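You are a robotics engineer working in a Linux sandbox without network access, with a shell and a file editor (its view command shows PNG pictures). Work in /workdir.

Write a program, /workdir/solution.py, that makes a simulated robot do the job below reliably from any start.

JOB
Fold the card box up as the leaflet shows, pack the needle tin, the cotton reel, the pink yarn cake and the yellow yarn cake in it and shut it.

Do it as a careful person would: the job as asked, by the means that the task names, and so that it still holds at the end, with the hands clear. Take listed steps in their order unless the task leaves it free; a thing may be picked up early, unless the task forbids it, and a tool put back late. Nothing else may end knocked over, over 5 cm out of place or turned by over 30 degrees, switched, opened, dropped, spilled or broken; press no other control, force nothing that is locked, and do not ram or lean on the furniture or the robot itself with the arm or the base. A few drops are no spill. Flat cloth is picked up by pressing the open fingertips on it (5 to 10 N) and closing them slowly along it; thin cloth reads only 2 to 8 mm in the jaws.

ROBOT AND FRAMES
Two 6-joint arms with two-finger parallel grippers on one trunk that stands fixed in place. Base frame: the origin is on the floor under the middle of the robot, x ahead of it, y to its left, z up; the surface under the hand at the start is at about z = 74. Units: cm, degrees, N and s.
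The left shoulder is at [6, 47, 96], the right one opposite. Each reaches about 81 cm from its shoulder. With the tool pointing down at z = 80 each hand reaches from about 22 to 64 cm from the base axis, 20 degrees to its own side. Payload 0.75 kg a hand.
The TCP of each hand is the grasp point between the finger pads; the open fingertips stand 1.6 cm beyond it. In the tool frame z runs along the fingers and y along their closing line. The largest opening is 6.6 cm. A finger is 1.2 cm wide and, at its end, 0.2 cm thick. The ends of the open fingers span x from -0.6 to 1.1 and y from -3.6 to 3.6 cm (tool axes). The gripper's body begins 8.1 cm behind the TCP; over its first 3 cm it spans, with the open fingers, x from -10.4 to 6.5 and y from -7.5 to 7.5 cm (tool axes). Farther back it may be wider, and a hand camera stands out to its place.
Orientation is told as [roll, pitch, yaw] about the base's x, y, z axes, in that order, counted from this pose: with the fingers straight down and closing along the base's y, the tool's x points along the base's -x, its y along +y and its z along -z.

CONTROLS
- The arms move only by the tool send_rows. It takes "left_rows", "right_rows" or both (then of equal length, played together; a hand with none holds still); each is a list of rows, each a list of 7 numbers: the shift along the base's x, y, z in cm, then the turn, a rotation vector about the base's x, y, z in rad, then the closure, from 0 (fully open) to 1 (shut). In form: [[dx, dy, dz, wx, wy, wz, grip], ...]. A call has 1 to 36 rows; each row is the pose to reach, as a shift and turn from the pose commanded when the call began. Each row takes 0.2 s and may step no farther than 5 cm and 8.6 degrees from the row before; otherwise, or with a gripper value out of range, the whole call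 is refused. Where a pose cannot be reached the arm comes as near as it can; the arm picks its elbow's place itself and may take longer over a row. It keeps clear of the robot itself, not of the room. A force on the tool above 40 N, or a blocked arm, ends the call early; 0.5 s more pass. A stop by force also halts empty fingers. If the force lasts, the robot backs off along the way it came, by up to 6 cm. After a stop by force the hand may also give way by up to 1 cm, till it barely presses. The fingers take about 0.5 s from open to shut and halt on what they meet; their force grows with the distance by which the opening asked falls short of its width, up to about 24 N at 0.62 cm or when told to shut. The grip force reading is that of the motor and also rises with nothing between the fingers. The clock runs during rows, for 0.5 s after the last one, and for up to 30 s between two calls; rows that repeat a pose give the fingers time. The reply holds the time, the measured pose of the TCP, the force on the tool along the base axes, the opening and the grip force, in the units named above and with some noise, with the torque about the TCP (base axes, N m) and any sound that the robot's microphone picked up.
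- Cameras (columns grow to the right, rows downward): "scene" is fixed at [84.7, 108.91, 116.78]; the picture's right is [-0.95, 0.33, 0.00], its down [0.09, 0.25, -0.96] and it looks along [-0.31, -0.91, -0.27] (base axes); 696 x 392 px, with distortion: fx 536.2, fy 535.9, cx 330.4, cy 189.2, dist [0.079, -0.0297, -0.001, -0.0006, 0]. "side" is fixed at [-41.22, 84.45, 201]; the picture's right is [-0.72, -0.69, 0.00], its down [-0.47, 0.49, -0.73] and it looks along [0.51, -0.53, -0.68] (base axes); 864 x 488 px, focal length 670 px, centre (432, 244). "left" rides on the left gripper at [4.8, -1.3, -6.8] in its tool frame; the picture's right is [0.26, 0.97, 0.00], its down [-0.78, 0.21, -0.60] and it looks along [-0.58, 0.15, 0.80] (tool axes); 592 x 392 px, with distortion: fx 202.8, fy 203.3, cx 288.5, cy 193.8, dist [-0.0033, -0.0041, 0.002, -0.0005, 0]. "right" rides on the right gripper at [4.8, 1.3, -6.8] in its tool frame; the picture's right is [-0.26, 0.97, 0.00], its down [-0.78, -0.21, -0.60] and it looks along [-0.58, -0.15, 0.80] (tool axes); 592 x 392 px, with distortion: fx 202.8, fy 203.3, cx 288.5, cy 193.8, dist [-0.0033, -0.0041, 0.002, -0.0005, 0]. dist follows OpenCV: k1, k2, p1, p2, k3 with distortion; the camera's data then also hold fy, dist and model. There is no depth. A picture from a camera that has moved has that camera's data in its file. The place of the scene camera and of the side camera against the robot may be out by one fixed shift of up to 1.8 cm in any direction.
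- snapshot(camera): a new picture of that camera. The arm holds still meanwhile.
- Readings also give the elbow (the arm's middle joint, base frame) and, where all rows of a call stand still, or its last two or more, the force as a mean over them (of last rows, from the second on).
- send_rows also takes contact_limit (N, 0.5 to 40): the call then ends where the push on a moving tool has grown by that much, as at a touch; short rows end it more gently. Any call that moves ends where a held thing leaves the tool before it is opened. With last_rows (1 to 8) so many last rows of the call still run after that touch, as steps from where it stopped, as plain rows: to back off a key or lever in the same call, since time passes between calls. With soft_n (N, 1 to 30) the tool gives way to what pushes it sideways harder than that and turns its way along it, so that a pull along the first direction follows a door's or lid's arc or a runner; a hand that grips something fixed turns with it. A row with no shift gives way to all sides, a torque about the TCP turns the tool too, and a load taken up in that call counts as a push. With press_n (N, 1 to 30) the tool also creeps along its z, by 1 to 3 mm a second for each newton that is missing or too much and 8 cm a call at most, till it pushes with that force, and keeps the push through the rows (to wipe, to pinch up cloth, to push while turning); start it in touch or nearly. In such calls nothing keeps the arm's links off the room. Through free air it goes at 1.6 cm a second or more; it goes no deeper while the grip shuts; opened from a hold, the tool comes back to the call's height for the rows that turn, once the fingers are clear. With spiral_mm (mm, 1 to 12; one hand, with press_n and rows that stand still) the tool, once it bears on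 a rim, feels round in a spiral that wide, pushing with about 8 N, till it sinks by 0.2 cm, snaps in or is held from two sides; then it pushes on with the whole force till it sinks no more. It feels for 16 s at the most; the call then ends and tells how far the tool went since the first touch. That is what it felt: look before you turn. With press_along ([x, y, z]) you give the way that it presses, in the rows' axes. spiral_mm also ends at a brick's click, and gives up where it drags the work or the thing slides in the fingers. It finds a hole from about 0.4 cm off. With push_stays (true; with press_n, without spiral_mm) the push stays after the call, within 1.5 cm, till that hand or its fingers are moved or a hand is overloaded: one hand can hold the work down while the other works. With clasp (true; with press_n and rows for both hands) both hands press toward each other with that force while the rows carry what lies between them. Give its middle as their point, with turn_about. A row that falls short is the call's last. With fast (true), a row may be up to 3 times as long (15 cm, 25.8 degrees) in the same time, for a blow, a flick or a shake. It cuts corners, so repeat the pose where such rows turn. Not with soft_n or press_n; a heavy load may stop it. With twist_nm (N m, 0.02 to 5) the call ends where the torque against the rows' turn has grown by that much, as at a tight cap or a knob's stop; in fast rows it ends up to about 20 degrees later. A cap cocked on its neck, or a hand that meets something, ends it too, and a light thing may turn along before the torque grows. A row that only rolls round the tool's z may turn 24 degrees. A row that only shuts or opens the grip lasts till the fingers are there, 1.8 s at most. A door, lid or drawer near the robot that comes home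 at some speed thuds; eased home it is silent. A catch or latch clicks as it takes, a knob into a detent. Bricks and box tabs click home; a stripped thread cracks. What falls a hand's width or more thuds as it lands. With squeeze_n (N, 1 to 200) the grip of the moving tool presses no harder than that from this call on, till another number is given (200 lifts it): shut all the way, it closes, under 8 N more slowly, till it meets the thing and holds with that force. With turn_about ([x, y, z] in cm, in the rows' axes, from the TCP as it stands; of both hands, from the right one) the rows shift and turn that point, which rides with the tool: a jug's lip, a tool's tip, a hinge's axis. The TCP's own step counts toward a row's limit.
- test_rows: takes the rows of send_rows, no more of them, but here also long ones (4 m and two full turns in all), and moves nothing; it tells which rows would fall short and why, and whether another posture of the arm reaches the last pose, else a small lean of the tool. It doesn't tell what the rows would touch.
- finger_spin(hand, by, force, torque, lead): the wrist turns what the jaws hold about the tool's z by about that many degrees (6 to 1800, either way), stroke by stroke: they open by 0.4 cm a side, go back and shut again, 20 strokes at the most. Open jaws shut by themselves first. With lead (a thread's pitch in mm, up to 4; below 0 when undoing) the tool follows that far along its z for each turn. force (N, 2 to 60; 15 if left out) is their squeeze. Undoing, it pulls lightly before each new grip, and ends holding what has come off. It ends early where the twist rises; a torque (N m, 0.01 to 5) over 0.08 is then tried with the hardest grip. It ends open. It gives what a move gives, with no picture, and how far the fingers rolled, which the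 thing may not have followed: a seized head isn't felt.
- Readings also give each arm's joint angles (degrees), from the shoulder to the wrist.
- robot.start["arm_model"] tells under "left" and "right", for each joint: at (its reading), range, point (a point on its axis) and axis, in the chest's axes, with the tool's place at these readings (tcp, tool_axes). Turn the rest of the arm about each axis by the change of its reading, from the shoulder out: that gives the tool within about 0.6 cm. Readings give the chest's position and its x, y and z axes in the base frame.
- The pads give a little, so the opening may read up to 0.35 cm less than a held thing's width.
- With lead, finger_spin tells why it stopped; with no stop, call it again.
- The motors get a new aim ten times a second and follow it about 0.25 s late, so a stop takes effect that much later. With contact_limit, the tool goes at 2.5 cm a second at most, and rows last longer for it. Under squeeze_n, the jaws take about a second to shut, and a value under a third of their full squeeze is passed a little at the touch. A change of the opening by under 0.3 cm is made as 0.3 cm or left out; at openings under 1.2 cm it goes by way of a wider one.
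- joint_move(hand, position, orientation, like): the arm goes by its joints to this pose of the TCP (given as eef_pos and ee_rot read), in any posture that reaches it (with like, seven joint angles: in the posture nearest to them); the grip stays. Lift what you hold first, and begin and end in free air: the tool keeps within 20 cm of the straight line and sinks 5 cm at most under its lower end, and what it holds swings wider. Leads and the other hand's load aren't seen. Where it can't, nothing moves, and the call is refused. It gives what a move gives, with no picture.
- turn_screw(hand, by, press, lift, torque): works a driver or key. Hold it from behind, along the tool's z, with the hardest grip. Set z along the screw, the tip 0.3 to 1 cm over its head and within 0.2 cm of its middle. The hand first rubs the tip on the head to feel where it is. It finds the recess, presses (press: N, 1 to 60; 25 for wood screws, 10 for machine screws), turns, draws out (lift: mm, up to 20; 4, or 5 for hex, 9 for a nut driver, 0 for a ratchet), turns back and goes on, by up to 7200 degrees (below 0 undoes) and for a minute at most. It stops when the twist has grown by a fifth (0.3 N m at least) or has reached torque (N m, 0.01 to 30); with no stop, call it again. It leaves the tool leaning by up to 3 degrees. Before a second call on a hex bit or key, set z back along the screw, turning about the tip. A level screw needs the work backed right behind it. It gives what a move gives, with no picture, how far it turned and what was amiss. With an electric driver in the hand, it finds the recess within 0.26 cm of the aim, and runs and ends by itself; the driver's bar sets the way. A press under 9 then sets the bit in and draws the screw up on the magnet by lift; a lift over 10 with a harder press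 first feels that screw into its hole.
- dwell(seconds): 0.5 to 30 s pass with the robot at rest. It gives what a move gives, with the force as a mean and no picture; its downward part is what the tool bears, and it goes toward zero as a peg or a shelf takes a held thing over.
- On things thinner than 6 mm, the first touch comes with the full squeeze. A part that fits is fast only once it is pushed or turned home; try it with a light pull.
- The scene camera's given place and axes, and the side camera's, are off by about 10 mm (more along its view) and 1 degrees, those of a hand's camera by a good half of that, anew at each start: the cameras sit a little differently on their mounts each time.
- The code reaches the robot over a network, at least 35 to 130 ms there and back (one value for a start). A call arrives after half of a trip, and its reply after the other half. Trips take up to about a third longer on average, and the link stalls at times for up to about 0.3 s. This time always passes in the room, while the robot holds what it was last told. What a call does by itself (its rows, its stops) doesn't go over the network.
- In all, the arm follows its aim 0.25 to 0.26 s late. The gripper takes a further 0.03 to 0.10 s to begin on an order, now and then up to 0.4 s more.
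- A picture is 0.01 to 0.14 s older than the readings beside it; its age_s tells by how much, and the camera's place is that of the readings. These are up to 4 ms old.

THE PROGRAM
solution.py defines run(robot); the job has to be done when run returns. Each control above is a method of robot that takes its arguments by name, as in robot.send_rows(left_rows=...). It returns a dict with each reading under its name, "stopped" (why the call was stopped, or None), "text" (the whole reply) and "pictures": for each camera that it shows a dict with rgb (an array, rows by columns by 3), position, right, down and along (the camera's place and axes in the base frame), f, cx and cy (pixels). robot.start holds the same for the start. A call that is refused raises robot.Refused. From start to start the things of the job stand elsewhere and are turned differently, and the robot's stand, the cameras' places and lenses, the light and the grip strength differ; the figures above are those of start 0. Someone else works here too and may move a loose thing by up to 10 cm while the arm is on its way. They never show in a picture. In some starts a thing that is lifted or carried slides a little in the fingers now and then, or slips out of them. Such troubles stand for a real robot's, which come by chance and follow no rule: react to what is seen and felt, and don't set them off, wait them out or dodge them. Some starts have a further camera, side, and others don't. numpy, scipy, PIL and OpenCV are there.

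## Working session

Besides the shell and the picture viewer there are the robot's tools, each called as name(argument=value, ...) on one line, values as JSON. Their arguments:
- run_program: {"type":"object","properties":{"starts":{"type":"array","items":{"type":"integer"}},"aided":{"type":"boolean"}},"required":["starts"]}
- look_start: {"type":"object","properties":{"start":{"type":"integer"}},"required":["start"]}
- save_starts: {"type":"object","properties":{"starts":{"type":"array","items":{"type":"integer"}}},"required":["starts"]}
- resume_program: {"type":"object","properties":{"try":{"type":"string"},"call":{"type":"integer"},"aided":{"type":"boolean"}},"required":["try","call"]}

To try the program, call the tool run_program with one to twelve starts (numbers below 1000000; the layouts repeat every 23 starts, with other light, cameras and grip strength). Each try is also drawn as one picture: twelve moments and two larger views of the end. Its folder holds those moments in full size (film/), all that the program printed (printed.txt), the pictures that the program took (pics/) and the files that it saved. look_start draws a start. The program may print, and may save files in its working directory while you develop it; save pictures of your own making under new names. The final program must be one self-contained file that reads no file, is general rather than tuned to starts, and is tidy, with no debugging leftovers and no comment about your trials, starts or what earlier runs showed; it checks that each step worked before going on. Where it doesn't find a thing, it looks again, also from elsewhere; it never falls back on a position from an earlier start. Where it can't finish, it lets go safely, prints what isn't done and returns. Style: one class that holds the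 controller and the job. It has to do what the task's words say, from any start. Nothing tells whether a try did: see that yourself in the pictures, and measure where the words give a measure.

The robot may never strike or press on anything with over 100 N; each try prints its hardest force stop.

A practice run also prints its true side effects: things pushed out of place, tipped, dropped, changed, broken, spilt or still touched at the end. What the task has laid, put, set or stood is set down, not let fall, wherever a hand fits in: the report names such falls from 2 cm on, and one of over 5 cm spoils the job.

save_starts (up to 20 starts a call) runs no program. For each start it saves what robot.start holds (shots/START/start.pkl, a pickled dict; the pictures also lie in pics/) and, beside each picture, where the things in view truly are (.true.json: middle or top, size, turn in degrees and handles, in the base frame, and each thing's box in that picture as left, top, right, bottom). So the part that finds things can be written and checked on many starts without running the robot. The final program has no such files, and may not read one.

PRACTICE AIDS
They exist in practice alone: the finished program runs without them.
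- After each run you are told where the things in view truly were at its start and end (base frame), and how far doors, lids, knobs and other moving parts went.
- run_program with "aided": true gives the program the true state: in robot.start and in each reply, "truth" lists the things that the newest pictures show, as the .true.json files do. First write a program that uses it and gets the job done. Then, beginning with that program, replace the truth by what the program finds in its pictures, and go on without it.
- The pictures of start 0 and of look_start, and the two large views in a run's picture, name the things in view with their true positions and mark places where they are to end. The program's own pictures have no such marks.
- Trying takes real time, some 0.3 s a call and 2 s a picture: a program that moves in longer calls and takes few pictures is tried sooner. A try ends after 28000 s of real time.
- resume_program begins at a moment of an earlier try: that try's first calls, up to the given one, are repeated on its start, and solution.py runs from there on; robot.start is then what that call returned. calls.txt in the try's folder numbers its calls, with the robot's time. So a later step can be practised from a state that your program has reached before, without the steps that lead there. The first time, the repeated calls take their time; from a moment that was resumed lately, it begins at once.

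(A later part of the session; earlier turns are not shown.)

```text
truly, parts that move: card box back wall turns from 90 (shut) to 0 (open) degrees: -0 at the start, -0 to -0 on the way, -0 at the end; card box right back ear turns from 90 (shut) to 0 (open) degrees: 0 at the start, 0 to 0 on the way, 0 at the end; card box lid turns from 90 (shut) to 0 (open) degrees: 0 at the start, 0 to 0 on the way, 0 at the end; card box right lid wing turns from 90 (shut) to 0 (open) degrees: 0 at the start, 0 to 0 on the way, 0 at the end; card box left back ear turns from 90 (shut) to 0 (open) degrees: 0 at the start, 0 to 0 on the way, 0 at the end; card box left lid wing turns from 90 (shut) to 0 (open) degrees: 0 at the start, 0 to 0 on the way, 0 at the end; card box right side turns from 90 (shut) to 0 (open) degrees: -0 at the start, -0 to -0 on the way, -0 at the end; card box left side turns from 90 (shut) to 0 (open) degrees: -0 at the start, -0 to -0 on the way, -0 at the end
[129] MISHAP until:781 | put_aside:904 | sight_thing:1363 the cotton reel does not stay in view
[223] MISHAP until:781 | put_aside:904 | sight_thing:1363 the cotton reel does not stay in view
[317] MISHAP until:781 | put_aside:904 | sight_thing:1363 the cotton reel does not stay in view
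[411] MISHAP until:781 | put_aside:904 | sight_thing:1363 the cotton reel does not stay in view
[505] MISHAP until:781 | put_aside:904 | sight_thing:1363 the cotton reel does not stay in view
[599] MISHAP until:781 | put_aside:904 | sight_thing:1363 the cotton reel does not stay in view
[693] MISHAP until:781 | put_aside:904 | sight_thing:1363 the cotton reel does not stay in view
[787] MISHAP until:781 | put_aside:904 | sight_thing:1363 the cotton reel does not stay in view
[881] MISHAP until:781 | put_aside:904 | sight_thing:1363 the cotton reel does not stay in view
enough
t=1305

start 30: the program ran to its end; ended at 1064 s after 507 calls; force stops 0; side effects: none; picture: runs/093_start30/film.png
truly, at the start (base frame, cm): card box middle [44.6, 0.3, 74.1], turned 165.0 degrees; needle tin middle [41.3, -40.2, 74.9], turned -38.0 degrees; card box inside top [44.6, 0.1, 74.3], turned 165.0 degrees; cotton reel middle [61.6, -49.1, 75.1], turned -64.0 degrees; pink yarn cake middle [56.4, 37.5, 75.2], turned -92.0 degrees; yellow yarn cake middle [36.2, 40.5, 75.2], turned -41.0 degrees; card box lid middle [39.0, -21.1, 74.1], turned to 0.0 degrees (shut 90.0, open 0.0); card box right front ear middle [37.0, 13.9, 74.1], turned to -0.0 degrees (shut 90.0, open 0.0); card box back wall middle [41.7, -10.7, 74.1], turned to -0.0 degrees (shut 90.0, open 0.0); card box right lid wing middle [29.5, -19.0, 74.1], turned to 0.0 degrees (shut 90.0, open 0.0); card box right back ear middle [31.3, -7.9, 74.1], turned to 0.0 degrees (shut 90.0, open 0.0); card box left lid wing middle [48.3, -23.9, 74.1], turned to 0.0 degrees (shut 90.0, open 0.0); card box wall top middle [48.2, 14.1, 74.1], turned to -0.0 degrees (shut 90.0, open 0.0); card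 box inner wall middle [49.0, 17.0, 74.1], turned to -0.0 degrees (shut 90.0, open 0.0); card box lid flap middle [36.4, -31.1, 74.1], turned to 0.0 degrees (shut 90.0, open 0.0); card box front wall middle [47.5, 11.2, 74.1], turned to -0.0 degrees (shut 90.0, open 0.0)
truly, at the end (base frame, cm): card box middle [39.8, 0.6, 74.1], turned -179.0 degrees; needle tin middle [37.3, -3.0, 75.2], turned 1.0 degrees; card box inside top [39.8, 0.4, 74.3], turned -179.0 degrees; cotton reel middle [44.3, -2.6, 75.4], turned -60.0 degrees; pink yarn cake middle [36.7, 3.3, 75.5], turned -80.0 degrees; yellow yarn cake middle [43.7, 3.3, 75.5], turned -29.0 degrees; card box wall top middle [39.7, 8.9, 79.5], turned to 85.8 degrees (shut 90.0, open 0.0); card box front wall middle [39.7, 9.3, 76.8], turned to 89.5 degrees (shut 90.0, open 0.0); card box inner wall middle [39.7, 8.5, 76.9], turned to 93.4 degrees (shut 90.0, open 0.0); card box lid flap middle [39.7, 8.1, 77.1], turned to 87.1 degrees (shut 90.0, open 0.0); card box left front ear middle [44.9, 9.0, 76.8], turned to 89.6 degrees (shut 90.0, open 0.0); card box right front ear middle [34.5, 8.9, 76.8], turned to 89.6 degrees (shut 90.0, open 0.0); card box lid middle [39.8, -0.1, 79.4], turned to 92.7 degrees (shut 90.0, open 0.0); card box back wall middle [39.9, -8.2, 76.8], turned to 87.7 degrees (shut 90.0, open 0.0); card box left back ear middle [45.1, -7.7, 76.8], turned to 89.7 degrees (shut 90.0, open 0.0); card box right back ear middle [34.7, -7.8, 76.8], turned to 89.7 degrees (shut 90.0, open 0.0)
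truly, parts that move: card box lid turns from 90 (shut) to 0 (open) degrees: 0 at the start, -1.5 to 92.7 on the way, 92.7 at the end; card box right front ear turns from 90 (shut) to 0 (open) degrees: -0 at the start, -59.1 to 155.4 on the way, 89.6 at the end; card box back wall turns from 90 (shut) to 0 (open) degrees: -0 at the start, -0.7 to 90.5 on the way, 87.7 at the end; card box right lid wing turns from 90 (shut) to 0 (open) degrees: 0 at the start, 0 to 160.7 on the way, 95.1 at the end; card box right back ear turns from 90 (shut) to 0 (open) degrees: 0 at the start, -59 to 156.3 on the way, 89.7 at the end; card box left lid wing turns from 90 (shut) to 0 (open) degrees: 0 at the start, 0 to 162.7 on the way, 95.1 at the end; card box wall top turns from 90 (shut) to 0 (open) degrees: -0 at the start, -0.1 to 97.9 on the way, 85.8 at the end; card box inner wall turns from 90 (shut) to 0 (open) degrees: -0 at the start, -0 to 109.9 on the way, 93.4 at the end
The box is folded, packed and shut.
t=1064 front wall=89.5 wall top=85.8 inner wall=93.4 back wall=87.7 lid=92.7 flap=87.1 side+1=90.8 front ear+1=89.6 back ear+1=89.7 wing+1=95.1 side-1=90.4 front ear-1=89.6 back ear-1=89.7 wing-1=95.1

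start 32: the program ran to its end; ended at 1115 s after 534 calls; force stops 0; side effects: none; picture: runs/093_start32/film.png
truly, at the start (base frame, cm): card box middle [34.3, -6.3, 74.1], turned -36.0 degrees; needle tin middle [36.0, -35.1, 74.9], turned 119.0 degrees; card box inside top [34.4, -6.1, 74.3], turned -36.0 degrees; cotton reel middle [58.5, -22.2, 75.1], turned -101.0 degrees; pink yarn cake middle [42.9, 34.2, 75.2], turned 32.0 degrees; yellow yarn cake middle [42.4, 55.5, 75.2], turned -6.0 degrees; card box left lid wing middle [39.6, 17.6, 74.1], turned to 0.0 degrees (shut 90.0, open 0.0); card box lid middle [47.3, 11.6, 74.1], turned to 0.0 degrees (shut 90.0, open 0.0); card box left back ear middle [32.2, 9.2, 74.1], turned to 0.0 degrees (shut 90.0, open 0.0); card box lid flap middle [53.4, 20.0, 74.1], turned to 0.0 degrees (shut 90.0, open 0.0); card box back wall middle [40.9, 2.9, 74.1], turned to -0.0 degrees (shut 90.0, open 0.0); card box right lid wing middle [55.4, 6.1, 74.1], turned to 0.0 degrees (shut 90.0, open 0.0); card box front wall middle [27.6, -15.4, 74.1], turned to -0.0 degrees (shut 90.0, open 0.0); card box wall top middle [25.8, -17.8, 74.1], turned to -0.0 degrees (shut 90.0, open 0.0); card box left front ear middle [18.9, -9.0, 74.1], turned to -0.0 degrees (shut 90.0, open 0.0); card box inner wall middle [24.1, -20.2, 74.1], turned to 0.0 degrees (shut 90.0, open 0.0)
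truly, at the end (base frame, cm): card box middle [39.4, -0.2, 74.1], turned 0.0 degrees; needle tin middle [36.7, -3.8, 75.2], turned 180.0 degrees; card box inside top [39.4, 0.0, 74.3], turned 0.0 degrees; pink yarn cake middle [36.2, 2.5, 75.5], turned 38.0 degrees; yellow yarn cake middle [42.6, 2.2, 75.5], turned 25.0 degrees; card box wall top middle [39.3, -8.6, 79.5], turned to 85.2 degrees (shut 90.0, open 0.0); card box front wall middle [39.3, -8.9, 76.8], turned to 89.5 degrees (shut 90.0, open 0.0); card box inner wall middle [39.3, -8.2, 76.9], turned to 94.0 degrees (shut 90.0, open 0.0); card box lid flap middle [39.3, -7.7, 77.2], turned to 87.2 degrees (shut 90.0, open 0.0); card box lid middle [39.4, 0.5, 79.4], turned to 92.5 degrees (shut 90.0, open 0.0); card box back wall middle [39.4, 8.6, 76.8], turned to 87.7 degrees (shut 90.0, open 0.0); card box left back ear middle [34.2, 8.2, 76.8], turned to 89.7 degrees (shut 90.0, open 0.0); card box right back ear middle [44.6, 8.1, 76.8], turned to 89.6 degrees (shut 90.0, open 0.0); card box left lid wing middle [31.8, 0.2, 77.4], turned to 94.9 degrees (shut 90.0, open 0.0); card box right lid wing middle [46.8, 0.1, 77.4], turned to 96.2 degrees (shut 90.0, open 0.0); card box left side middle [31.2, -0.1, 76.8], turned to 90.1 degrees (shut 90.0, open 0.0)
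truly, parts that move: card box left lid wing turns from 90 (shut) to 0 (open) degrees: 0 at the start, 0 to 160.4 on the way, 94.9 at the end; card box lid turns from 90 (shut) to 0 (open) degrees: 0 at the start, -1.5 to 92.5 on the way, 92.5 at the end; card box left back ear turns from 90 (shut) to 0 (open) degrees: 0 at the start, -62.5 to 155.4 on the way, 89.7 at the end; card box lid flap turns from 90 (shut) to 0 (open) degrees: 0 at the start, 0 to 130.5 on the way, 87.2 at the end; card box back wall turns from 90 (shut) to 0 (open) degrees: -0 at the start, -0.6 to 90.5 on the way, 87.7 at the end; card box right lid wing turns from 90 (shut) to 0 (open) degrees: 0 at the start, 0 to 162.3 on the way, 96.2 at the end; card box front wall turns from 90 (shut) to 0 (open) degrees: -0 at the start, -0.1 to 90.5 on the way, 89.5 at the end; card box wall top turns from 90 (shut) to 0 (open) degrees: -0 at the start, -0 to 97.7 on the way, 85.2 at the end
The box is folded, packed and shut.
t=1115 front wall=89.5 wall top=85.2 inner wall=94.0 back wall=87.7 lid=92.5 flap=87.2 side+1=91.0 front ear+1=89.6 back ear+1=89.6 wing+1=96.2 side-1=90.1 front ear-1=89.6 back ear-1=89.7 wing-1=94.9

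start 38: the program ran to its end; ended at 980 s after 471 calls; force stops 0; side effects: none; picture: runs/093_start38/film.png
truly, at the start (base frame, cm): card box middle [42.5, -13.3, 74.1], turned 9.0 degrees; needle tin middle [45.7, -49.3, 74.9], turned -98.0 degrees; card box inside top [42.5, -13.1, 74.3], turned 9.0 degrees; cotton reel middle [59.7, -27.3, 75.1], turned -81.0 degrees; pink yarn cake middle [36.2, 38.3, 75.2], turned -116.0 degrees; yellow yarn cake middle [59.0, 33.3, 75.2], turned 8.0 degrees; card box left front ear middle [33.6, -26.1, 74.1], turned to -0.0 degrees (shut 90.0, open 0.0); card box left side middle [31.8, -15.0, 74.1], turned to 0.0 degrees (shut 90.0, open 0.0); card box front wall middle [44.3, -24.5, 74.1], turned to -0.0 degrees (shut 90.0, open 0.0); card box wall top middle [44.8, -27.4, 74.1], turned to -0.0 degrees (shut 90.0, open 0.0); card box left lid wing middle [29.3, 7.4, 74.1], turned to 0.0 degrees (shut 90.0, open 0.0); card box inner wall middle [45.2, -30.3, 74.1], turned to -0.0 degrees (shut 90.0, open 0.0); card box left back ear middle [30.1, -3.9, 74.1], turned to 0.0 degrees (shut 90.0, open 0.0); card box lid middle [39.0, 8.6, 74.1], turned to 0.0 degrees (shut 90.0, open 0.0); card box back wall middle [40.7, -2.1, 74.1], turned to -0.0 degrees (shut 90.0, open 0.0); card box lid flap middle [37.4, 18.8, 74.1], turned to 0.0 degrees (shut 90.0, open 0.0)
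truly, at the end (base frame, cm): card box middle [39.3, -0.1, 74.1], turned 0.0 degrees; needle tin middle [36.3, -3.4, 75.2], turned 180.0 degrees; card box inside top [39.3, 0.0, 74.3], turned 0.0 degrees; cotton reel middle [43.0, -3.1, 75.4], turned -71.0 degrees; pink yarn cake middle [36.3, 2.7, 75.5], turned -101.0 degrees; yellow yarn cake middle [42.5, 2.7, 75.5], turned 127.0 degrees; card box wall top middle [39.3, -8.5, 79.5], turned to 86.6 degrees (shut 90.0, open 0.0); card box front wall middle [39.3, -8.8, 76.8], turned to 89.5 degrees (shut 90.0, open 0.0); card box inner wall middle [39.3, -8.1, 76.9], turned to 92.6 degrees (shut 90.0, open 0.0); card box lid flap middle [39.3, -7.7, 77.2], turned to 87.3 degrees (shut 90.0, open 0.0); card box left front ear middle [34.1, -8.5, 76.8], turned to 89.6 degrees (shut 90.0, open 0.0); card box right front ear middle [44.5, -8.5, 76.8], turned to 89.6 degrees (shut 90.0, open 0.0); card box lid middle [39.3, 0.6, 79.4], turned to 92.5 degrees (shut 90.0, open 0.0); card box back wall middle [39.3, 8.6, 76.8], turned to 87.7 degrees (shut 90.0, open 0.0); card box right back ear middle [44.4, 8.2, 76.8], turned to 89.5 degrees (shut 90.0, open 0.0); card box left back ear middle [34.0, 8.2, 76.8], turned to 89.7 degrees (shut 90.0, open 0.0)
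truly, parts that move: card box left front ear turns from 90 (shut) to 0 (open) degrees: -0 at the start, -64.4 to 155.3 on the way, 89.6 at the end; card box left side turns from 90 (shut) to 0 (open) degrees: 0 at the start, 0 to 156.6 on the way, 90 at the end; card box front wall turns from 90 (shut) to 0 (open) degrees: -0 at the start, -0.1 to 90.5 on the way, 89.5 at the end; card box wall top turns from 90 (shut) to 0 (open) degrees: -0 at the start, -0.1 to 98 on the way, 86.6 at the end; card box left lid wing turns from 90 (shut) to 0 (open) degrees: 0 at the start, 0 to 160.5 on the way, 95 at the end; card box inner wall turns from 90 (shut) to 0 (open) degrees: -0 at the start, -0 to 109.4 on the way, 92.6 at the end; card box left back ear turns from 90 (shut) to 0 (open) degrees: 0 at the start, -64.4 to 155.9 on the way, 89.7 at the end; card box lid turns from 90 (shut) to 0 (open) degrees: 0 at the start, -1.6 to 92.5 on the way, 92.5 at the end
The box is folded, packed and shut.
t=980 front wall=89.5 wall top=86.6 inner wall=92.6 back wall=87.7 lid=92.5 flap=87.3 side+1=91.0 front ear+1=89.6 back ear+1=89.5 wing+1=97.3 side-1=90.0 front ear-1=89.6 back ear-1=89.7 wing-1=95.0

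start 40: the program ran to its end; ended at 1041 s after 499 calls; force stops 0; side effects: none; picture: runs/093_start40/film.png
truly, at the start (base frame, cm): card box middle [42.6, -10.6, 74.1], turned 5.0 degrees; needle tin middle [46.7, -40.2, 74.9], turned 160.0 degrees; card box inside top [42.6, -10.4, 74.3], turned 5.0 degrees; cotton reel middle [73.4, -42.8, 75.1], turned 125.0 degrees; pink yarn cake middle [68.1, 30.2, 75.2], turned 175.0 degrees; yellow yarn cake middle [52.5, 33.1, 75.2], turned 77.0 degrees; card box inner wall middle [44.1, -27.8, 74.1], turned to -0.0 degrees (shut 90.0, open 0.0); card box wall top middle [43.9, -24.9, 74.1], turned to -0.0 degrees (shut 90.0, open 0.0); card box front wall middle [43.6, -21.9, 74.1], turned to -0.0 degrees (shut 90.0, open 0.0); card box right front ear middle [54.4, -20.9, 74.1], turned to -0.0 degrees (shut 90.0, open 0.0); card box left front ear middle [32.9, -22.7, 74.1], turned to -0.0 degrees (shut 90.0, open 0.0); card box left lid wing middle [31.0, 10.9, 74.1], turned to 0.0 degrees (shut 90.0, open 0.0); card box left back ear middle [30.9, -0.3, 74.1], turned to 0.0 degrees (shut 90.0, open 0.0); card box lid middle [40.7, 11.4, 74.1], turned to 0.0 degrees (shut 90.0, open 0.0); card box back wall middle [41.7, 0.7, 74.1], turned to -0.0 degrees (shut 90.0, open 0.0); card box lid flap middle [39.8, 21.7, 74.1], turned to 0.0 degrees (shut 90.0, open 0.0)
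truly, at the end (base frame, cm): card box middle [39.5, -0.4, 74.1], turned -1.0 degrees; needle tin middle [37.0, -3.9, 75.2], turned 180.0 degrees; card box inside top [39.5, -0.2, 74.3], turned -1.0 degrees; cotton reel middle [43.2, -3.4, 75.4], turned 124.0 degrees; pink yarn cake middle [35.9, 2.4, 75.5], turned -170.0 degrees; yellow yarn cake middle [42.9, 2.3, 75.5], turned 83.0 degrees; card box wall top middle [39.4, -8.8, 79.5], turned to 86.2 degrees (shut 90.0, open 0.0); card box front wall middle [39.4, -9.1, 76.8], turned to 89.5 degrees (shut 90.0, open 0.0); card box inner wall middle [39.4, -8.4, 76.9], turned to 93.0 degrees (shut 90.0, open 0.0); card box lid flap middle [39.4, -7.9, 77.2], turned to 87.2 degrees (shut 90.0, open 0.0); card box left front ear middle [34.2, -8.7, 76.8], turned to 89.6 degrees (shut 90.0, open 0.0); card box right front ear middle [44.6, -8.8, 76.7], turned to 89.6 degrees (shut 90.0, open 0.0); card box lid middle [39.5, 0.3, 79.4], turned to 92.6 degrees (shut 90.0, open 0.0); card box back wall middle [39.6, 8.4, 76.8], turned to 87.7 degrees (shut 90.0, open 0.0); card box left back ear middle [34.4, 8.0, 76.8], turned to 89.6 degrees (shut 90.0, open 0.0); card box right back ear middle [44.8, 7.9, 76.7], turned to 89.5 degrees (shut 90.0, open 0.0)
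truly, parts that move: card box inner wall turns from 90 (shut) to 0 (open) degrees: -0 at the start, -0 to 109.6 on the way, 93 at the end; card box wall top turns from 90 (shut) to 0 (open) degrees: -0 at the start, -0 to 97.7 on the way, 86.2 at the end; card box front wall turns from 90 (shut) to 0 (open) degrees: -0 at the start, -0.1 to 90.5 on the way, 89.5 at the end; card box right front ear turns from 90 (shut) to 0 (open) degrees: -0 at the start, -47.7 to 155.4 on the way, 89.6 at the end; card box left front ear turns from 90 (shut) to 0 (open) degrees: -0 at the start, -61.8 to 155.1 on the way, 89.6 at the end; card box left lid wing turns from 90 (shut) to 0 (open) degrees: 0 at the start, 0 to 161 on the way, 95.3 at the end; card box left back ear turns from 90 (shut) to 0 (open) degrees: 0 at the start, -61.8 to 155.9 on the way, 89.6 at the end; card box lid turns from 90 (shut) to 0 (open) degrees: 0 at the start, -1.8 to 92.6 on the way, 92.6 at the end
The box is folded, packed and shut.
t=1041 front wall=89.5 wall top=86.2 inner wall=93.0 back wall=87.7 lid=92.6 flap=87.2 side+1=91.0 front ear+1=89.6 back ear+1=89.5 wing+1=96.9 side-1=89.9 front ear-1=89.6 back ear-1=89.6 wing-1=95.3

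start 25: the program ran to its end; ended at 1019 s after 498 calls; force stops 0; side effects: none; picture: runs/093_start25/film.png
truly, at the start (base frame, cm): card box middle [33.6, -9.8, 74.1], turned -33.0 degrees; needle tin middle [41.6, -38.2, 74.9], turned 164.0 degrees; card box inside top [33.7, -9.7, 74.3], turned -33.0 degrees; cotton reel middle [43.4, -31.2, 75.1], turned 33.0 degrees; pink yarn cake middle [24.9, 36.3, 75.2], turned 159.0 degrees; yellow yarn cake middle [58.9, 34.7, 75.2], turned -163.0 degrees; card box front wall middle [27.5, -19.4, 74.1], turned to -0.0 degrees (shut 90.0, open 0.0); card box wall top middle [25.9, -21.9, 74.1], turned to -0.0 degrees (shut 90.0, open 0.0); card box left back ear middle [30.6, 5.5, 74.1], turned to 0.0 degrees (shut 90.0, open 0.0); card box right side middle [42.7, -15.7, 74.1], turned to -0.0 degrees (shut 90.0, open 0.0); card box left side middle [24.5, -4.0, 74.1], turned to -0.0 degrees (shut 90.0, open 0.0); card box right front ear middle [36.6, -25.1, 74.1], turned to -0.0 degrees (shut 90.0, open 0.0); card box inner wall middle [24.3, -24.4, 74.1], turned to -0.0 degrees (shut 90.0, open 0.0); card box left front ear middle [18.5, -13.5, 74.1], turned to -0.0 degrees (shut 90.0, open 0.0); card box left lid wing middle [37.5, 14.4, 74.1], turned to 0.0 degrees (shut 90.0, open 0.0); card box back wall middle [39.7, -0.3, 74.1], turned to -0.0 degrees (shut 90.0, open 0.0)
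truly, at the end (base frame, cm): card box middle [39.4, -1.3, 74.1], turned -1.0 degrees; needle tin middle [36.9, -4.7, 75.2], turned 178.0 degrees; card box inside top [39.4, -1.1, 74.3], turned -1.0 degrees; cotton reel middle [43.6, -4.4, 75.4], turned 53.0 degrees; pink yarn cake middle [36.3, 1.5, 75.5], turned 170.0 degrees; yellow yarn cake middle [43.0, 1.2, 75.5], turned -151.0 degrees; card box wall top middle [39.2, -9.6, 79.5], turned to 85.9 degrees (shut 90.0, open 0.0); card box front wall middle [39.2, -10.0, 76.8], turned to 89.5 degrees (shut 90.0, open 0.0); card box inner wall middle [39.2, -9.2, 76.9], turned to 93.3 degrees (shut 90.0, open 0.0); card box lid flap middle [39.2, -8.8, 77.2], turned to 87.2 degrees (shut 90.0, open 0.0); card box left front ear middle [34.0, -9.5, 76.8], turned to 89.6 degrees (shut 90.0, open 0.0); card box lid middle [39.4, -0.6, 79.4], turned to 92.5 degrees (shut 90.0, open 0.0); card box back wall middle [39.6, 7.5, 76.8], turned to 87.7 degrees (shut 90.0, open 0.0); card box left back ear middle [34.3, 7.2, 76.8], turned to 89.6 degrees (shut 90.0, open 0.0); card box left lid wing middle [31.9, -0.7, 77.4], turned to 95.3 degrees (shut 90.0, open 0.0); card box left side middle [31.2, -1.1, 76.8], turned to 90.1 degrees (shut 90.0, open 0.0)
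truly, parts that move: card box front wall turns from 90 (shut) to 0 (open) degrees: -0 at the start, -0.1 to 90.5 on the way, 89.5 at the end; card box wall top turns from 90 (shut) to 0 (open) degrees: -0 at the start, -0.1 to 98 on the way, 85.9 at the end; card box left back ear turns from 90 (shut) to 0 (open) degrees: 0 at the start, -66.1 to 155.7 on the way, 89.6 at the end; card box right side turns from 90 (shut) to 0 (open) degrees: -0 at the start, -0 to 153.2 on the way, 91 at the end; card box left side turns from 90 (shut) to 0 (open) degrees: -0 at the start, -0 to 157.1 on the way, 90.1 at the end; card box right front ear turns from 90 (shut) to 0 (open) degrees: -0 at the start, -49.3 to 155.2 on the way, 89.6 at the end; card box inner wall turns from 90 (shut) to 0 (open) degrees: -0 at the start, -0 to 109.3 on the way, 93.3 at the end; card box left front ear turns from 90 (shut) to 0 (open) degrees: -0 at the start, -66.1 to 156 on the way, 89.6 at the end
[45] MISHAP until:781 | put_aside:907 | pick_up:1374 the cotton reel is not between the fingers
The box is folded, packed and shut.
t=1019 front wall=89.5 wall top=85.9 inner wall=93.3 back wall=87.7 lid=92.5 flap=87.2 side+1=91.0 front ear+1=89.6 back ear+1=89.5 wing+1=98.3 side-1=90.1 front ear-1=89.6 back ear-1=89.6 wing-1=95.3

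start 42: the program ran to its end; ended at 1073 s after 536 calls; force stops 0; side effects: none; picture: runs/093_start42/film.png
truly, at the start (base frame, cm): card box middle [47.6, -6.5, 74.1], turned 23.0 degrees; needle tin middle [35.8, -37.3, 74.9], turned 44.0 degrees; card box inside top [47.6, -6.3, 74.3], turned 23.0 degrees; cotton reel middle [44.4, -54.7, 75.1], turned -119.0 degrees; pink yarn cake middle [35.6, 34.2, 75.2], turned -163.0 degrees; yellow yarn cake middle [43.5, 31.2, 75.2], turned -83.0 degrees; card box left front ear middle [42.1, -21.0, 74.1], turned to -0.0 degrees (shut 90.0, open 0.0); card box inner wall middle [54.3, -22.4, 74.1], turned to -0.0 degrees (shut 90.0, open 0.0); card box wall top middle [53.2, -19.6, 74.1], turned to -0.0 degrees (shut 90.0, open 0.0); card box front wall middle [52.0, -16.9, 74.1], turned to -0.0 degrees (shut 90.0, open 0.0); card box left lid wing middle [29.9, 10.4, 74.1], turned to 0.0 degrees (shut 90.0, open 0.0); card box left back ear middle [33.3, -0.3, 74.1], turned to 0.0 degrees (shut 90.0, open 0.0); card box left side middle [37.7, -10.7, 74.1], turned to -0.0 degrees (shut 90.0, open 0.0); card box lid middle [39.0, 13.9, 74.1], turned to 0.0 degrees (shut 90.0, open 0.0); card box back wall middle [43.2, 4.0, 74.1], turned to -0.0 degrees (shut 90.0, open 0.0); card box lid flap middle [35.0, 23.4, 74.1], turned to 0.0 degrees (shut 90.0, open 0.0)
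truly, at the end (base frame, cm): card box middle [39.2, -1.3, 74.1], turned 0.0 degrees; needle tin middle [36.8, -4.9, 75.2], turned 0.0 degrees; card box inside top [39.2, -1.1, 74.3], turned 0.0 degrees; cotton reel middle [43.3, -4.8, 75.4], turned -152.0 degrees; pink yarn cake middle [35.8, 0.9, 75.5], turned -153.0 degrees; yellow yarn cake middle [42.8, 0.7, 75.5], turned -77.0 degrees; card box wall top middle [39.2, -9.6, 79.5], turned to 84.7 degrees (shut 90.0, open 0.0); card box front wall middle [39.2, -10.0, 76.8], turned to 89.5 degrees (shut 90.0, open 0.0); card box inner wall middle [39.2, -9.3, 76.9], turned to 94.5 degrees (shut 90.0, open 0.0); card box lid flap middle [39.2, -8.8, 77.2], turned to 87.3 degrees (shut 90.0, open 0.0); card box left front ear middle [34.0, -9.6, 76.8], turned to 89.6 degrees (shut 90.0, open 0.0); card box right front ear middle [44.4, -9.6, 76.8], turned to 89.6 degrees (shut 90.0, open 0.0); card box back wall middle [39.3, 7.5, 76.8], turned to 87.6 degrees (shut 90.0, open 0.0); card box lid middle [39.2, -0.6, 79.4], turned to 92.4 degrees (shut 90.0, open 0.0); card box left back ear middle [34.0, 7.1, 76.8], turned to 89.5 degrees (shut 90.0, open 0.0); card box right back ear middle [44.4, 7.0, 76.8], turned to 89.5 degrees (shut 90.0, open 0.0)
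truly, parts that move: card box left front ear turns from 90 (shut) to 0 (open) degrees: -0 at the start, -47.3 to 155.7 on the way, 89.6 at the end; card box inner wall turns from 90 (shut) to 0 (open) degrees: -0 at the start, -0 to 109.7 on the way, 94.5 at the end; card box wall top turns from 90 (shut) to 0 (open) degrees: -0 at the start, -0.1 to 97.9 on the way, 84.7 at the end; card box front wall turns from 90 (shut) to 0 (open) degrees: -0 at the start, -0.1 to 90.5 on the way, 89.5 at the end; card box left lid wing turns from 90 (shut) to 0 (open) degrees: 0 at the start, 0 to 161.1 on the way, 95.3 at the end; card box left back ear turns from 90 (shut) to 0 (open) degrees: 0 at the start, -47.3 to 155.2 on the way, 89.5 at the end; card box left side turns from 90 (shut) to 0 (open) degrees: -0 at the start, -0 to 151.6 on the way, 89.7 at the end; card box lid turns from 90 (shut) to 0 (open) degrees: 0 at the start, -1.6 to 92.4 on the way, 92.4 at the end
The box is folded, packed and shut.
t=1073 front wall=89.5 wall top=84.7 inner wall=94.5 back wall=87.6 lid=92.4 flap=87.3 side+1=91.0 front ear+1=89.6 back ear+1=89.5 wing+1=97.3 side-1=89.7 front ear-1=89.6 back ear-1=89.5 wing-1=95.3

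start 44: the program ran to its end; ended at 1018 s after 471 calls; force stops 0; side effects: none; picture: runs/093_start44/film.png
truly, at the start (base frame, cm): card box middle [32.4, -4.6, 74.1], turned 13.0 degrees; needle tin middle [48.5, -35.7, 74.9], turned 121.0 degrees; card box inside top [32.3, -4.4, 74.3], turned 13.0 degrees; cotton reel middle [32.7, -36.1, 75.1], turned -59.0 degrees; pink yarn cake middle [40.5, 50.4, 75.2], turned 80.0 degrees; yellow yarn cake middle [36.0, 33.2, 75.2], turned -22.0 degrees; card box front wall middle [34.9, -15.6, 74.1], turned to -0.0 degrees (shut 90.0, open 0.0); card box wall top middle [35.6, -18.5, 74.1], turned to -0.0 degrees (shut 90.0, open 0.0); card box right front ear middle [45.4, -13.1, 74.1], turned to -0.0 degrees (shut 90.0, open 0.0); card box right lid wing middle [36.8, 19.5, 74.1], turned to 0.0 degrees (shut 90.0, open 0.0); card box inner wall middle [36.3, -21.4, 74.1], turned to -0.0 degrees (shut 90.0, open 0.0); card box right back ear middle [40.3, 8.8, 74.1], turned to 0.0 degrees (shut 90.0, open 0.0); card box lid middle [27.3, 17.0, 74.1], turned to 0.0 degrees (shut 90.0, open 0.0); card box right side middle [42.9, -2.1, 74.1], turned to -0.0 degrees (shut 90.0, open 0.0); card box back wall middle [29.8, 6.4, 74.1], turned to -0.0 degrees (shut 90.0, open 0.0); card box left front ear middle [24.4, -18.0, 74.1], turned to -0.0 degrees (shut 90.0, open 0.0)
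truly, at the end (base frame, cm): card box middle [40.0, 0.1, 74.1], turned 2.0 degrees; needle tin middle [37.7, -3.6, 75.2], turned -177.0 degrees; card box inside top [40.0, 0.3, 74.3], turned 2.0 degrees; cotton reel middle [44.7, -2.7, 75.4], turned -80.0 degrees; pink yarn cake middle [37.2, 2.8, 75.5], turned 77.0 degrees; yellow yarn cake middle [43.6, 3.2, 75.5], turned -9.0 degrees; card box wall top middle [40.3, -8.3, 79.5], turned to 83.2 degrees (shut 90.0, open 0.0); card box front wall middle [40.3, -8.6, 76.8], turned to 89.5 degrees (shut 90.0, open 0.0); card box inner wall middle [40.2, -7.9, 76.9], turned to 96.0 degrees (shut 90.0, open 0.0); card box lid flap middle [40.2, -7.4, 77.2], turned to 87.3 degrees (shut 90.0, open 0.0); card box right front ear middle [45.5, -8.1, 76.8], turned to 89.6 degrees (shut 90.0, open 0.0); card box left front ear middle [35.1, -8.4, 76.8], turned to 89.6 degrees (shut 90.0, open 0.0); card box lid middle [39.9, 0.8, 79.4], turned to 92.5 degrees (shut 90.0, open 0.0); card box back wall middle [39.7, 8.9, 76.8], turned to 87.7 degrees (shut 90.0, open 0.0); card box right back ear middle [44.9, 8.6, 76.8], turned to 89.5 degrees (shut 90.0, open 0.0); card box left back ear middle [34.5, 8.2, 76.8], turned to 89.7 degrees (shut 90.0, open 0.0)
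truly, parts that move: card box front wall turns from 90 (shut) to 0 (open) degrees: -0 at the start, -0.1 to 90.5 on the way, 89.5 at the end; card box wall top turns from 90 (shut) to 0 (open) degrees: -0 at the start, -0 to 97.2 on the way, 83.2 at the end; card box right front ear turns from 90 (shut) to 0 (open) degrees: -0 at the start, -47.8 to 154.3 on the way, 89.6 at the end; card box right lid wing turns from 90 (shut) to 0 (open) degrees: 0 at the start, 0 to 165.5 on the way, 97.1 at the end; card box inner wall turns from 90 (shut) to 0 (open) degrees: -0 at the start, -0 to 109.1 on the way, 96 at the end; card box right back ear turns from 90 (shut) to 0 (open) degrees: 0 at the start, -51.5 to 155.3 on the way, 89.5 at the end; card box lid turns from 90 (shut) to 0 (open) degrees: 0 at the start, -1.5 to 92.5 on the way, 92.5 at the end; card box right side turns from 90 (shut) to 0 (open) degrees: -0 at the start, -0 to 152.7 on the way, 89.5 at the end
The box is folded, packed and shut.
t=1018 front wall=89.5 wall top=83.2 inner wall=96.0 back wall=87.7 lid=92.5 flap=87.3 side+1=89.5 front ear+1=89.6 back ear+1=89.5 wing+1=97.1 side-1=90.2 front ear-1=89.6 back ear-1=89.7 wing-1=95.5

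start 36: the program ran to its end; ended at 1053 s after 492 calls; force stops 0; side effects: none; picture: runs/093_start36/film.png
truly, at the start (base frame, cm): card box middle [48.0, -6.8, 74.1], turned 9.0 degrees; needle tin middle [54.8, -49.4, 74.9], turned -87.0 degrees; card box inside top [48.0, -6.6, 74.3], turned 9.0 degrees; cotton reel middle [45.8, -49.7, 75.1], turned -146.0 degrees; pink yarn cake middle [52.1, 33.3, 75.2], turned -133.0 degrees; yellow yarn cake middle [40.9, 45.8, 75.2], turned 18.0 degrees; card box inner wall middle [50.6, -23.9, 74.1], turned to -0.0 degrees (shut 90.0, open 0.0); card box left front ear middle [39.0, -19.5, 74.1], turned to -0.0 degrees (shut 90.0, open 0.0); card box wall top middle [50.1, -21.0, 74.1], turned to -0.0 degrees (shut 90.0, open 0.0); card box front wall middle [49.7, -18.0, 74.1], turned to -0.0 degrees (shut 90.0, open 0.0); card box left back ear middle [35.6, 2.7, 74.1], turned to 0.0 degrees (shut 90.0, open 0.0); card box left lid wing middle [35.0, 14.0, 74.1], turned to 0.0 degrees (shut 90.0, open 0.0); card box left side middle [37.3, -8.4, 74.1], turned to -0.0 degrees (shut 90.0, open 0.0); card box right front ear middle [60.4, -16.3, 74.1], turned to -0.0 degrees (shut 90.0, open 0.0); card box back wall middle [46.3, 4.4, 74.1], turned to -0.0 degrees (shut 90.0, open 0.0); card box lid middle [44.7, 15.1, 74.1], turned to 0.0 degrees (shut 90.0, open 0.0)
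truly, at the end (base frame, cm): card box middle [40.1, -0.4, 74.1], turned 0.0 degrees; needle tin middle [37.0, -3.8, 75.2], turned -180.0 degrees; card box inside top [40.1, -0.2, 74.3], turned 0.0 degrees; cotton reel middle [44.1, -3.4, 75.4], turned -143.0 degrees; pink yarn cake middle [36.7, 2.6, 75.5], turned -127.0 degrees; yellow yarn cake middle [43.6, 2.2, 75.5], turned 14.0 degrees; card box wall top middle [40.1, -8.8, 79.5], turned to 85.7 degrees (shut 90.0, open 0.0); card box front wall middle [40.1, -9.1, 76.8], turned to 89.5 degrees (shut 90.0, open 0.0); card box inner wall middle [40.1, -8.4, 76.9], turned to 93.5 degrees (shut 90.0, open 0.0); card box lid flap middle [40.1, -7.9, 77.2], turned to 87.3 degrees (shut 90.0, open 0.0); card box left front ear middle [34.9, -8.7, 76.8], turned to 89.6 degrees (shut 90.0, open 0.0); card box right front ear middle [45.3, -8.8, 76.8], turned to 89.6 degrees (shut 90.0, open 0.0); card box lid middle [40.1, 0.3, 79.4], turned to 92.5 degrees (shut 90.0, open 0.0); card box back wall middle [40.2, 8.4, 76.8], turned to 87.6 degrees (shut 90.0, open 0.0); card box left back ear middle [35.0, 8.0, 76.8], turned to 89.5 degrees (shut 90.0, open 0.0); card box right back ear middle [45.3, 7.9, 76.8], turned to 89.5 degrees (shut 90.0, open 0.0)
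truly, parts that move: card box inner wall turns from 90 (shut) to 0 (open) degrees: -0 at the start, -0 to 110 on the way, 93.5 at the end; card box left front ear turns from 90 (shut) to 0 (open) degrees: -0 at the start, -65 to 155.6 on the way, 89.6 at the end; card box wall top turns from 90 (shut) to 0 (open) degrees: -0 at the start, -0.1 to 97.8 on the way, 85.7 at the end; card box front wall turns from 90 (shut) to 0 (open) degrees: -0 at the start, -0.1 to 90.5 on the way, 89.5 at the end; card box left back ear turns from 90 (shut) to 0 (open) degrees: 0 at the start, -65 to 155.8 on the way, 89.5 at the end; card box left lid wing turns from 90 (shut) to 0 (open) degrees: 0 at the start, 0 to 162.9 on the way, 96.5 at the end; card box left side turns from 90 (shut) to 0 (open) degrees: -0 at the start, -0 to 156.8 on the way, 90.1 at the end; card box right front ear turns from 90 (shut) to 0 (open) degrees: -0 at the start, -47.9 to 155.2 on the way, 89.6 at the end
The box is folded, packed and shut.
t=1053 front wall=89.5 wall top=85.7 inner wall=93.5 back wall=87.6 lid=92.5 flap=87.3 side+1=90.9 front ear+1=89.6 back ear+1=89.5 wing+1=96.5 side-1=90.1 front ear-1=89.6 back ear-1=89.5 wing-1=96.5

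start 24: the program ran to its end; ended at 1062 s after 509 calls; force stops 0; side effects: none; picture: runs/093_start24/film.png
truly, at the start (base frame, cm): card box middle [37.2, -12.1, 74.1], turned -26.0 degrees; needle tin middle [63.1, -44.8, 74.9], turned 88.0 degrees; card box inside top [37.2, -12.0, 74.3], turned -26.0 degrees; cotton reel middle [29.5, -53.0, 75.1], turned 71.0 degrees; pink yarn cake middle [29.4, 35.9, 75.2], turned -159.0 degrees; yellow yarn cake middle [49.2, 31.1, 75.2], turned 105.0 degrees; card box right front ear middle [41.9, -27.0, 74.1], turned to -0.0 degrees (shut 90.0, open 0.0); card box wall top middle [30.8, -25.0, 74.1], turned to -0.0 degrees (shut 90.0, open 0.0); card box inner wall middle [29.5, -27.6, 74.1], turned to -0.0 degrees (shut 90.0, open 0.0); card box front wall middle [32.2, -22.3, 74.1], turned to -0.0 degrees (shut 90.0, open 0.0); card box right side middle [46.9, -16.9, 74.1], turned to -0.0 degrees (shut 90.0, open 0.0); card box left back ear middle [32.4, 2.7, 74.1], turned to 0.0 degrees (shut 90.0, open 0.0); card box left lid wing middle [38.3, 12.3, 74.1], turned to 0.0 degrees (shut 90.0, open 0.0); card box left side middle [27.5, -7.4, 74.1], turned to -0.0 degrees (shut 90.0, open 0.0); card box back wall middle [42.2, -2.0, 74.1], turned to -0.0 degrees (shut 90.0, open 0.0); card box left front ear middle [22.5, -17.5, 74.1], turned to -0.0 degrees (shut 90.0, open 0.0)
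truly, at the end (base frame, cm): card box middle [39.7, -0.6, 74.1], turned -1.0 degrees; card box inside top [39.7, -0.4, 74.3], turned -1.0 degrees; cotton reel middle [44.0, -3.5, 75.4], turned 85.0 degrees; pink yarn cake middle [36.8, 2.2, 75.5], turned -146.0 degrees; yellow yarn cake middle [43.1, 2.1, 75.5], turned 110.0 degrees; card box wall top middle [39.6, -9.0, 79.5], turned to 85.2 degrees (shut 90.0, open 0.0); card box front wall middle [39.6, -9.3, 76.8], turned to 89.5 degrees (shut 90.0, open 0.0); card box lid flap middle [39.6, -8.1, 77.3], turned to 87.5 degrees (shut 90.0, open 0.0); card box inner wall middle [39.6, -8.6, 76.9], turned to 94.0 degrees (shut 90.0, open 0.0); card box left front ear middle [34.4, -8.9, 76.8], turned to 89.6 degrees (shut 90.0, open 0.0); card box right front ear middle [44.8, -9.0, 76.8], turned to 89.6 degrees (shut 90.0, open 0.0); card box lid middle [39.7, 0.1, 79.5], turned to 92.3 degrees (shut 90.0, open 0.0); card box back wall middle [39.8, 8.2, 76.8], turned to 87.6 degrees (shut 90.0, open 0.0); card box left back ear middle [34.6, 7.8, 76.8], turned to 89.6 degrees (shut 90.0, open 0.0); card box left lid wing middle [32.2, -0.1, 77.4], turned to 94.9 degrees (shut 90.0, open 0.0); card box right lid wing middle [47.2, -0.3, 77.4], turned to 97.6 degrees (shut 90.0, open 0.0)
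truly, parts that move: card box right front ear turns from 90 (shut) to 0 (open) degrees: -0 at the start, -47.7 to 155.1 on the way, 89.6 at the end; card box wall top turns from 90 (shut) to 0 (open) degrees: -0 at the start, -0.1 to 98 on the way, 85.2 at the end; card box inner wall turns from 90 (shut) to 0 (open) degrees: -0 at the start, -0 to 109.9 on the way, 94 at the end; card box front wall turns from 90 (shut) to 0 (open) degrees: -0 at the start, -0.1 to 90.5 on the way, 89.5 at the end; card box right side turns from 90 (shut) to 0 (open) degrees: -0 at the start, -0 to 152.2 on the way, 90.3 at the end; card box left back ear turns from 90 (shut) to 0 (open) degrees: 0 at the start, -68.3 to 155.9 on the way, 89.6 at the end; card box left lid wing turns from 90 (shut) to 0 (open) degrees: 0 at the start, 0 to 160.3 on the way, 94.9 at the end; card box left side turns from 90 (shut) to 0 (open) degrees: -0 at the start, -0 to 157.8 on the way, 89.8 at the end
The box is folded, packed and shut.
t=1062 front wall=89.5 wall top=85.2 inner wall=94.0 back wall=87.6 lid=92.3 flap=87.5 side+1=90.3 front ear+1=89.6 back ear+1=89.5 wing+1=97.6 side-1=89.8 front ear-1=89.6 back ear-1=89.6 wing-1=94.9
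```

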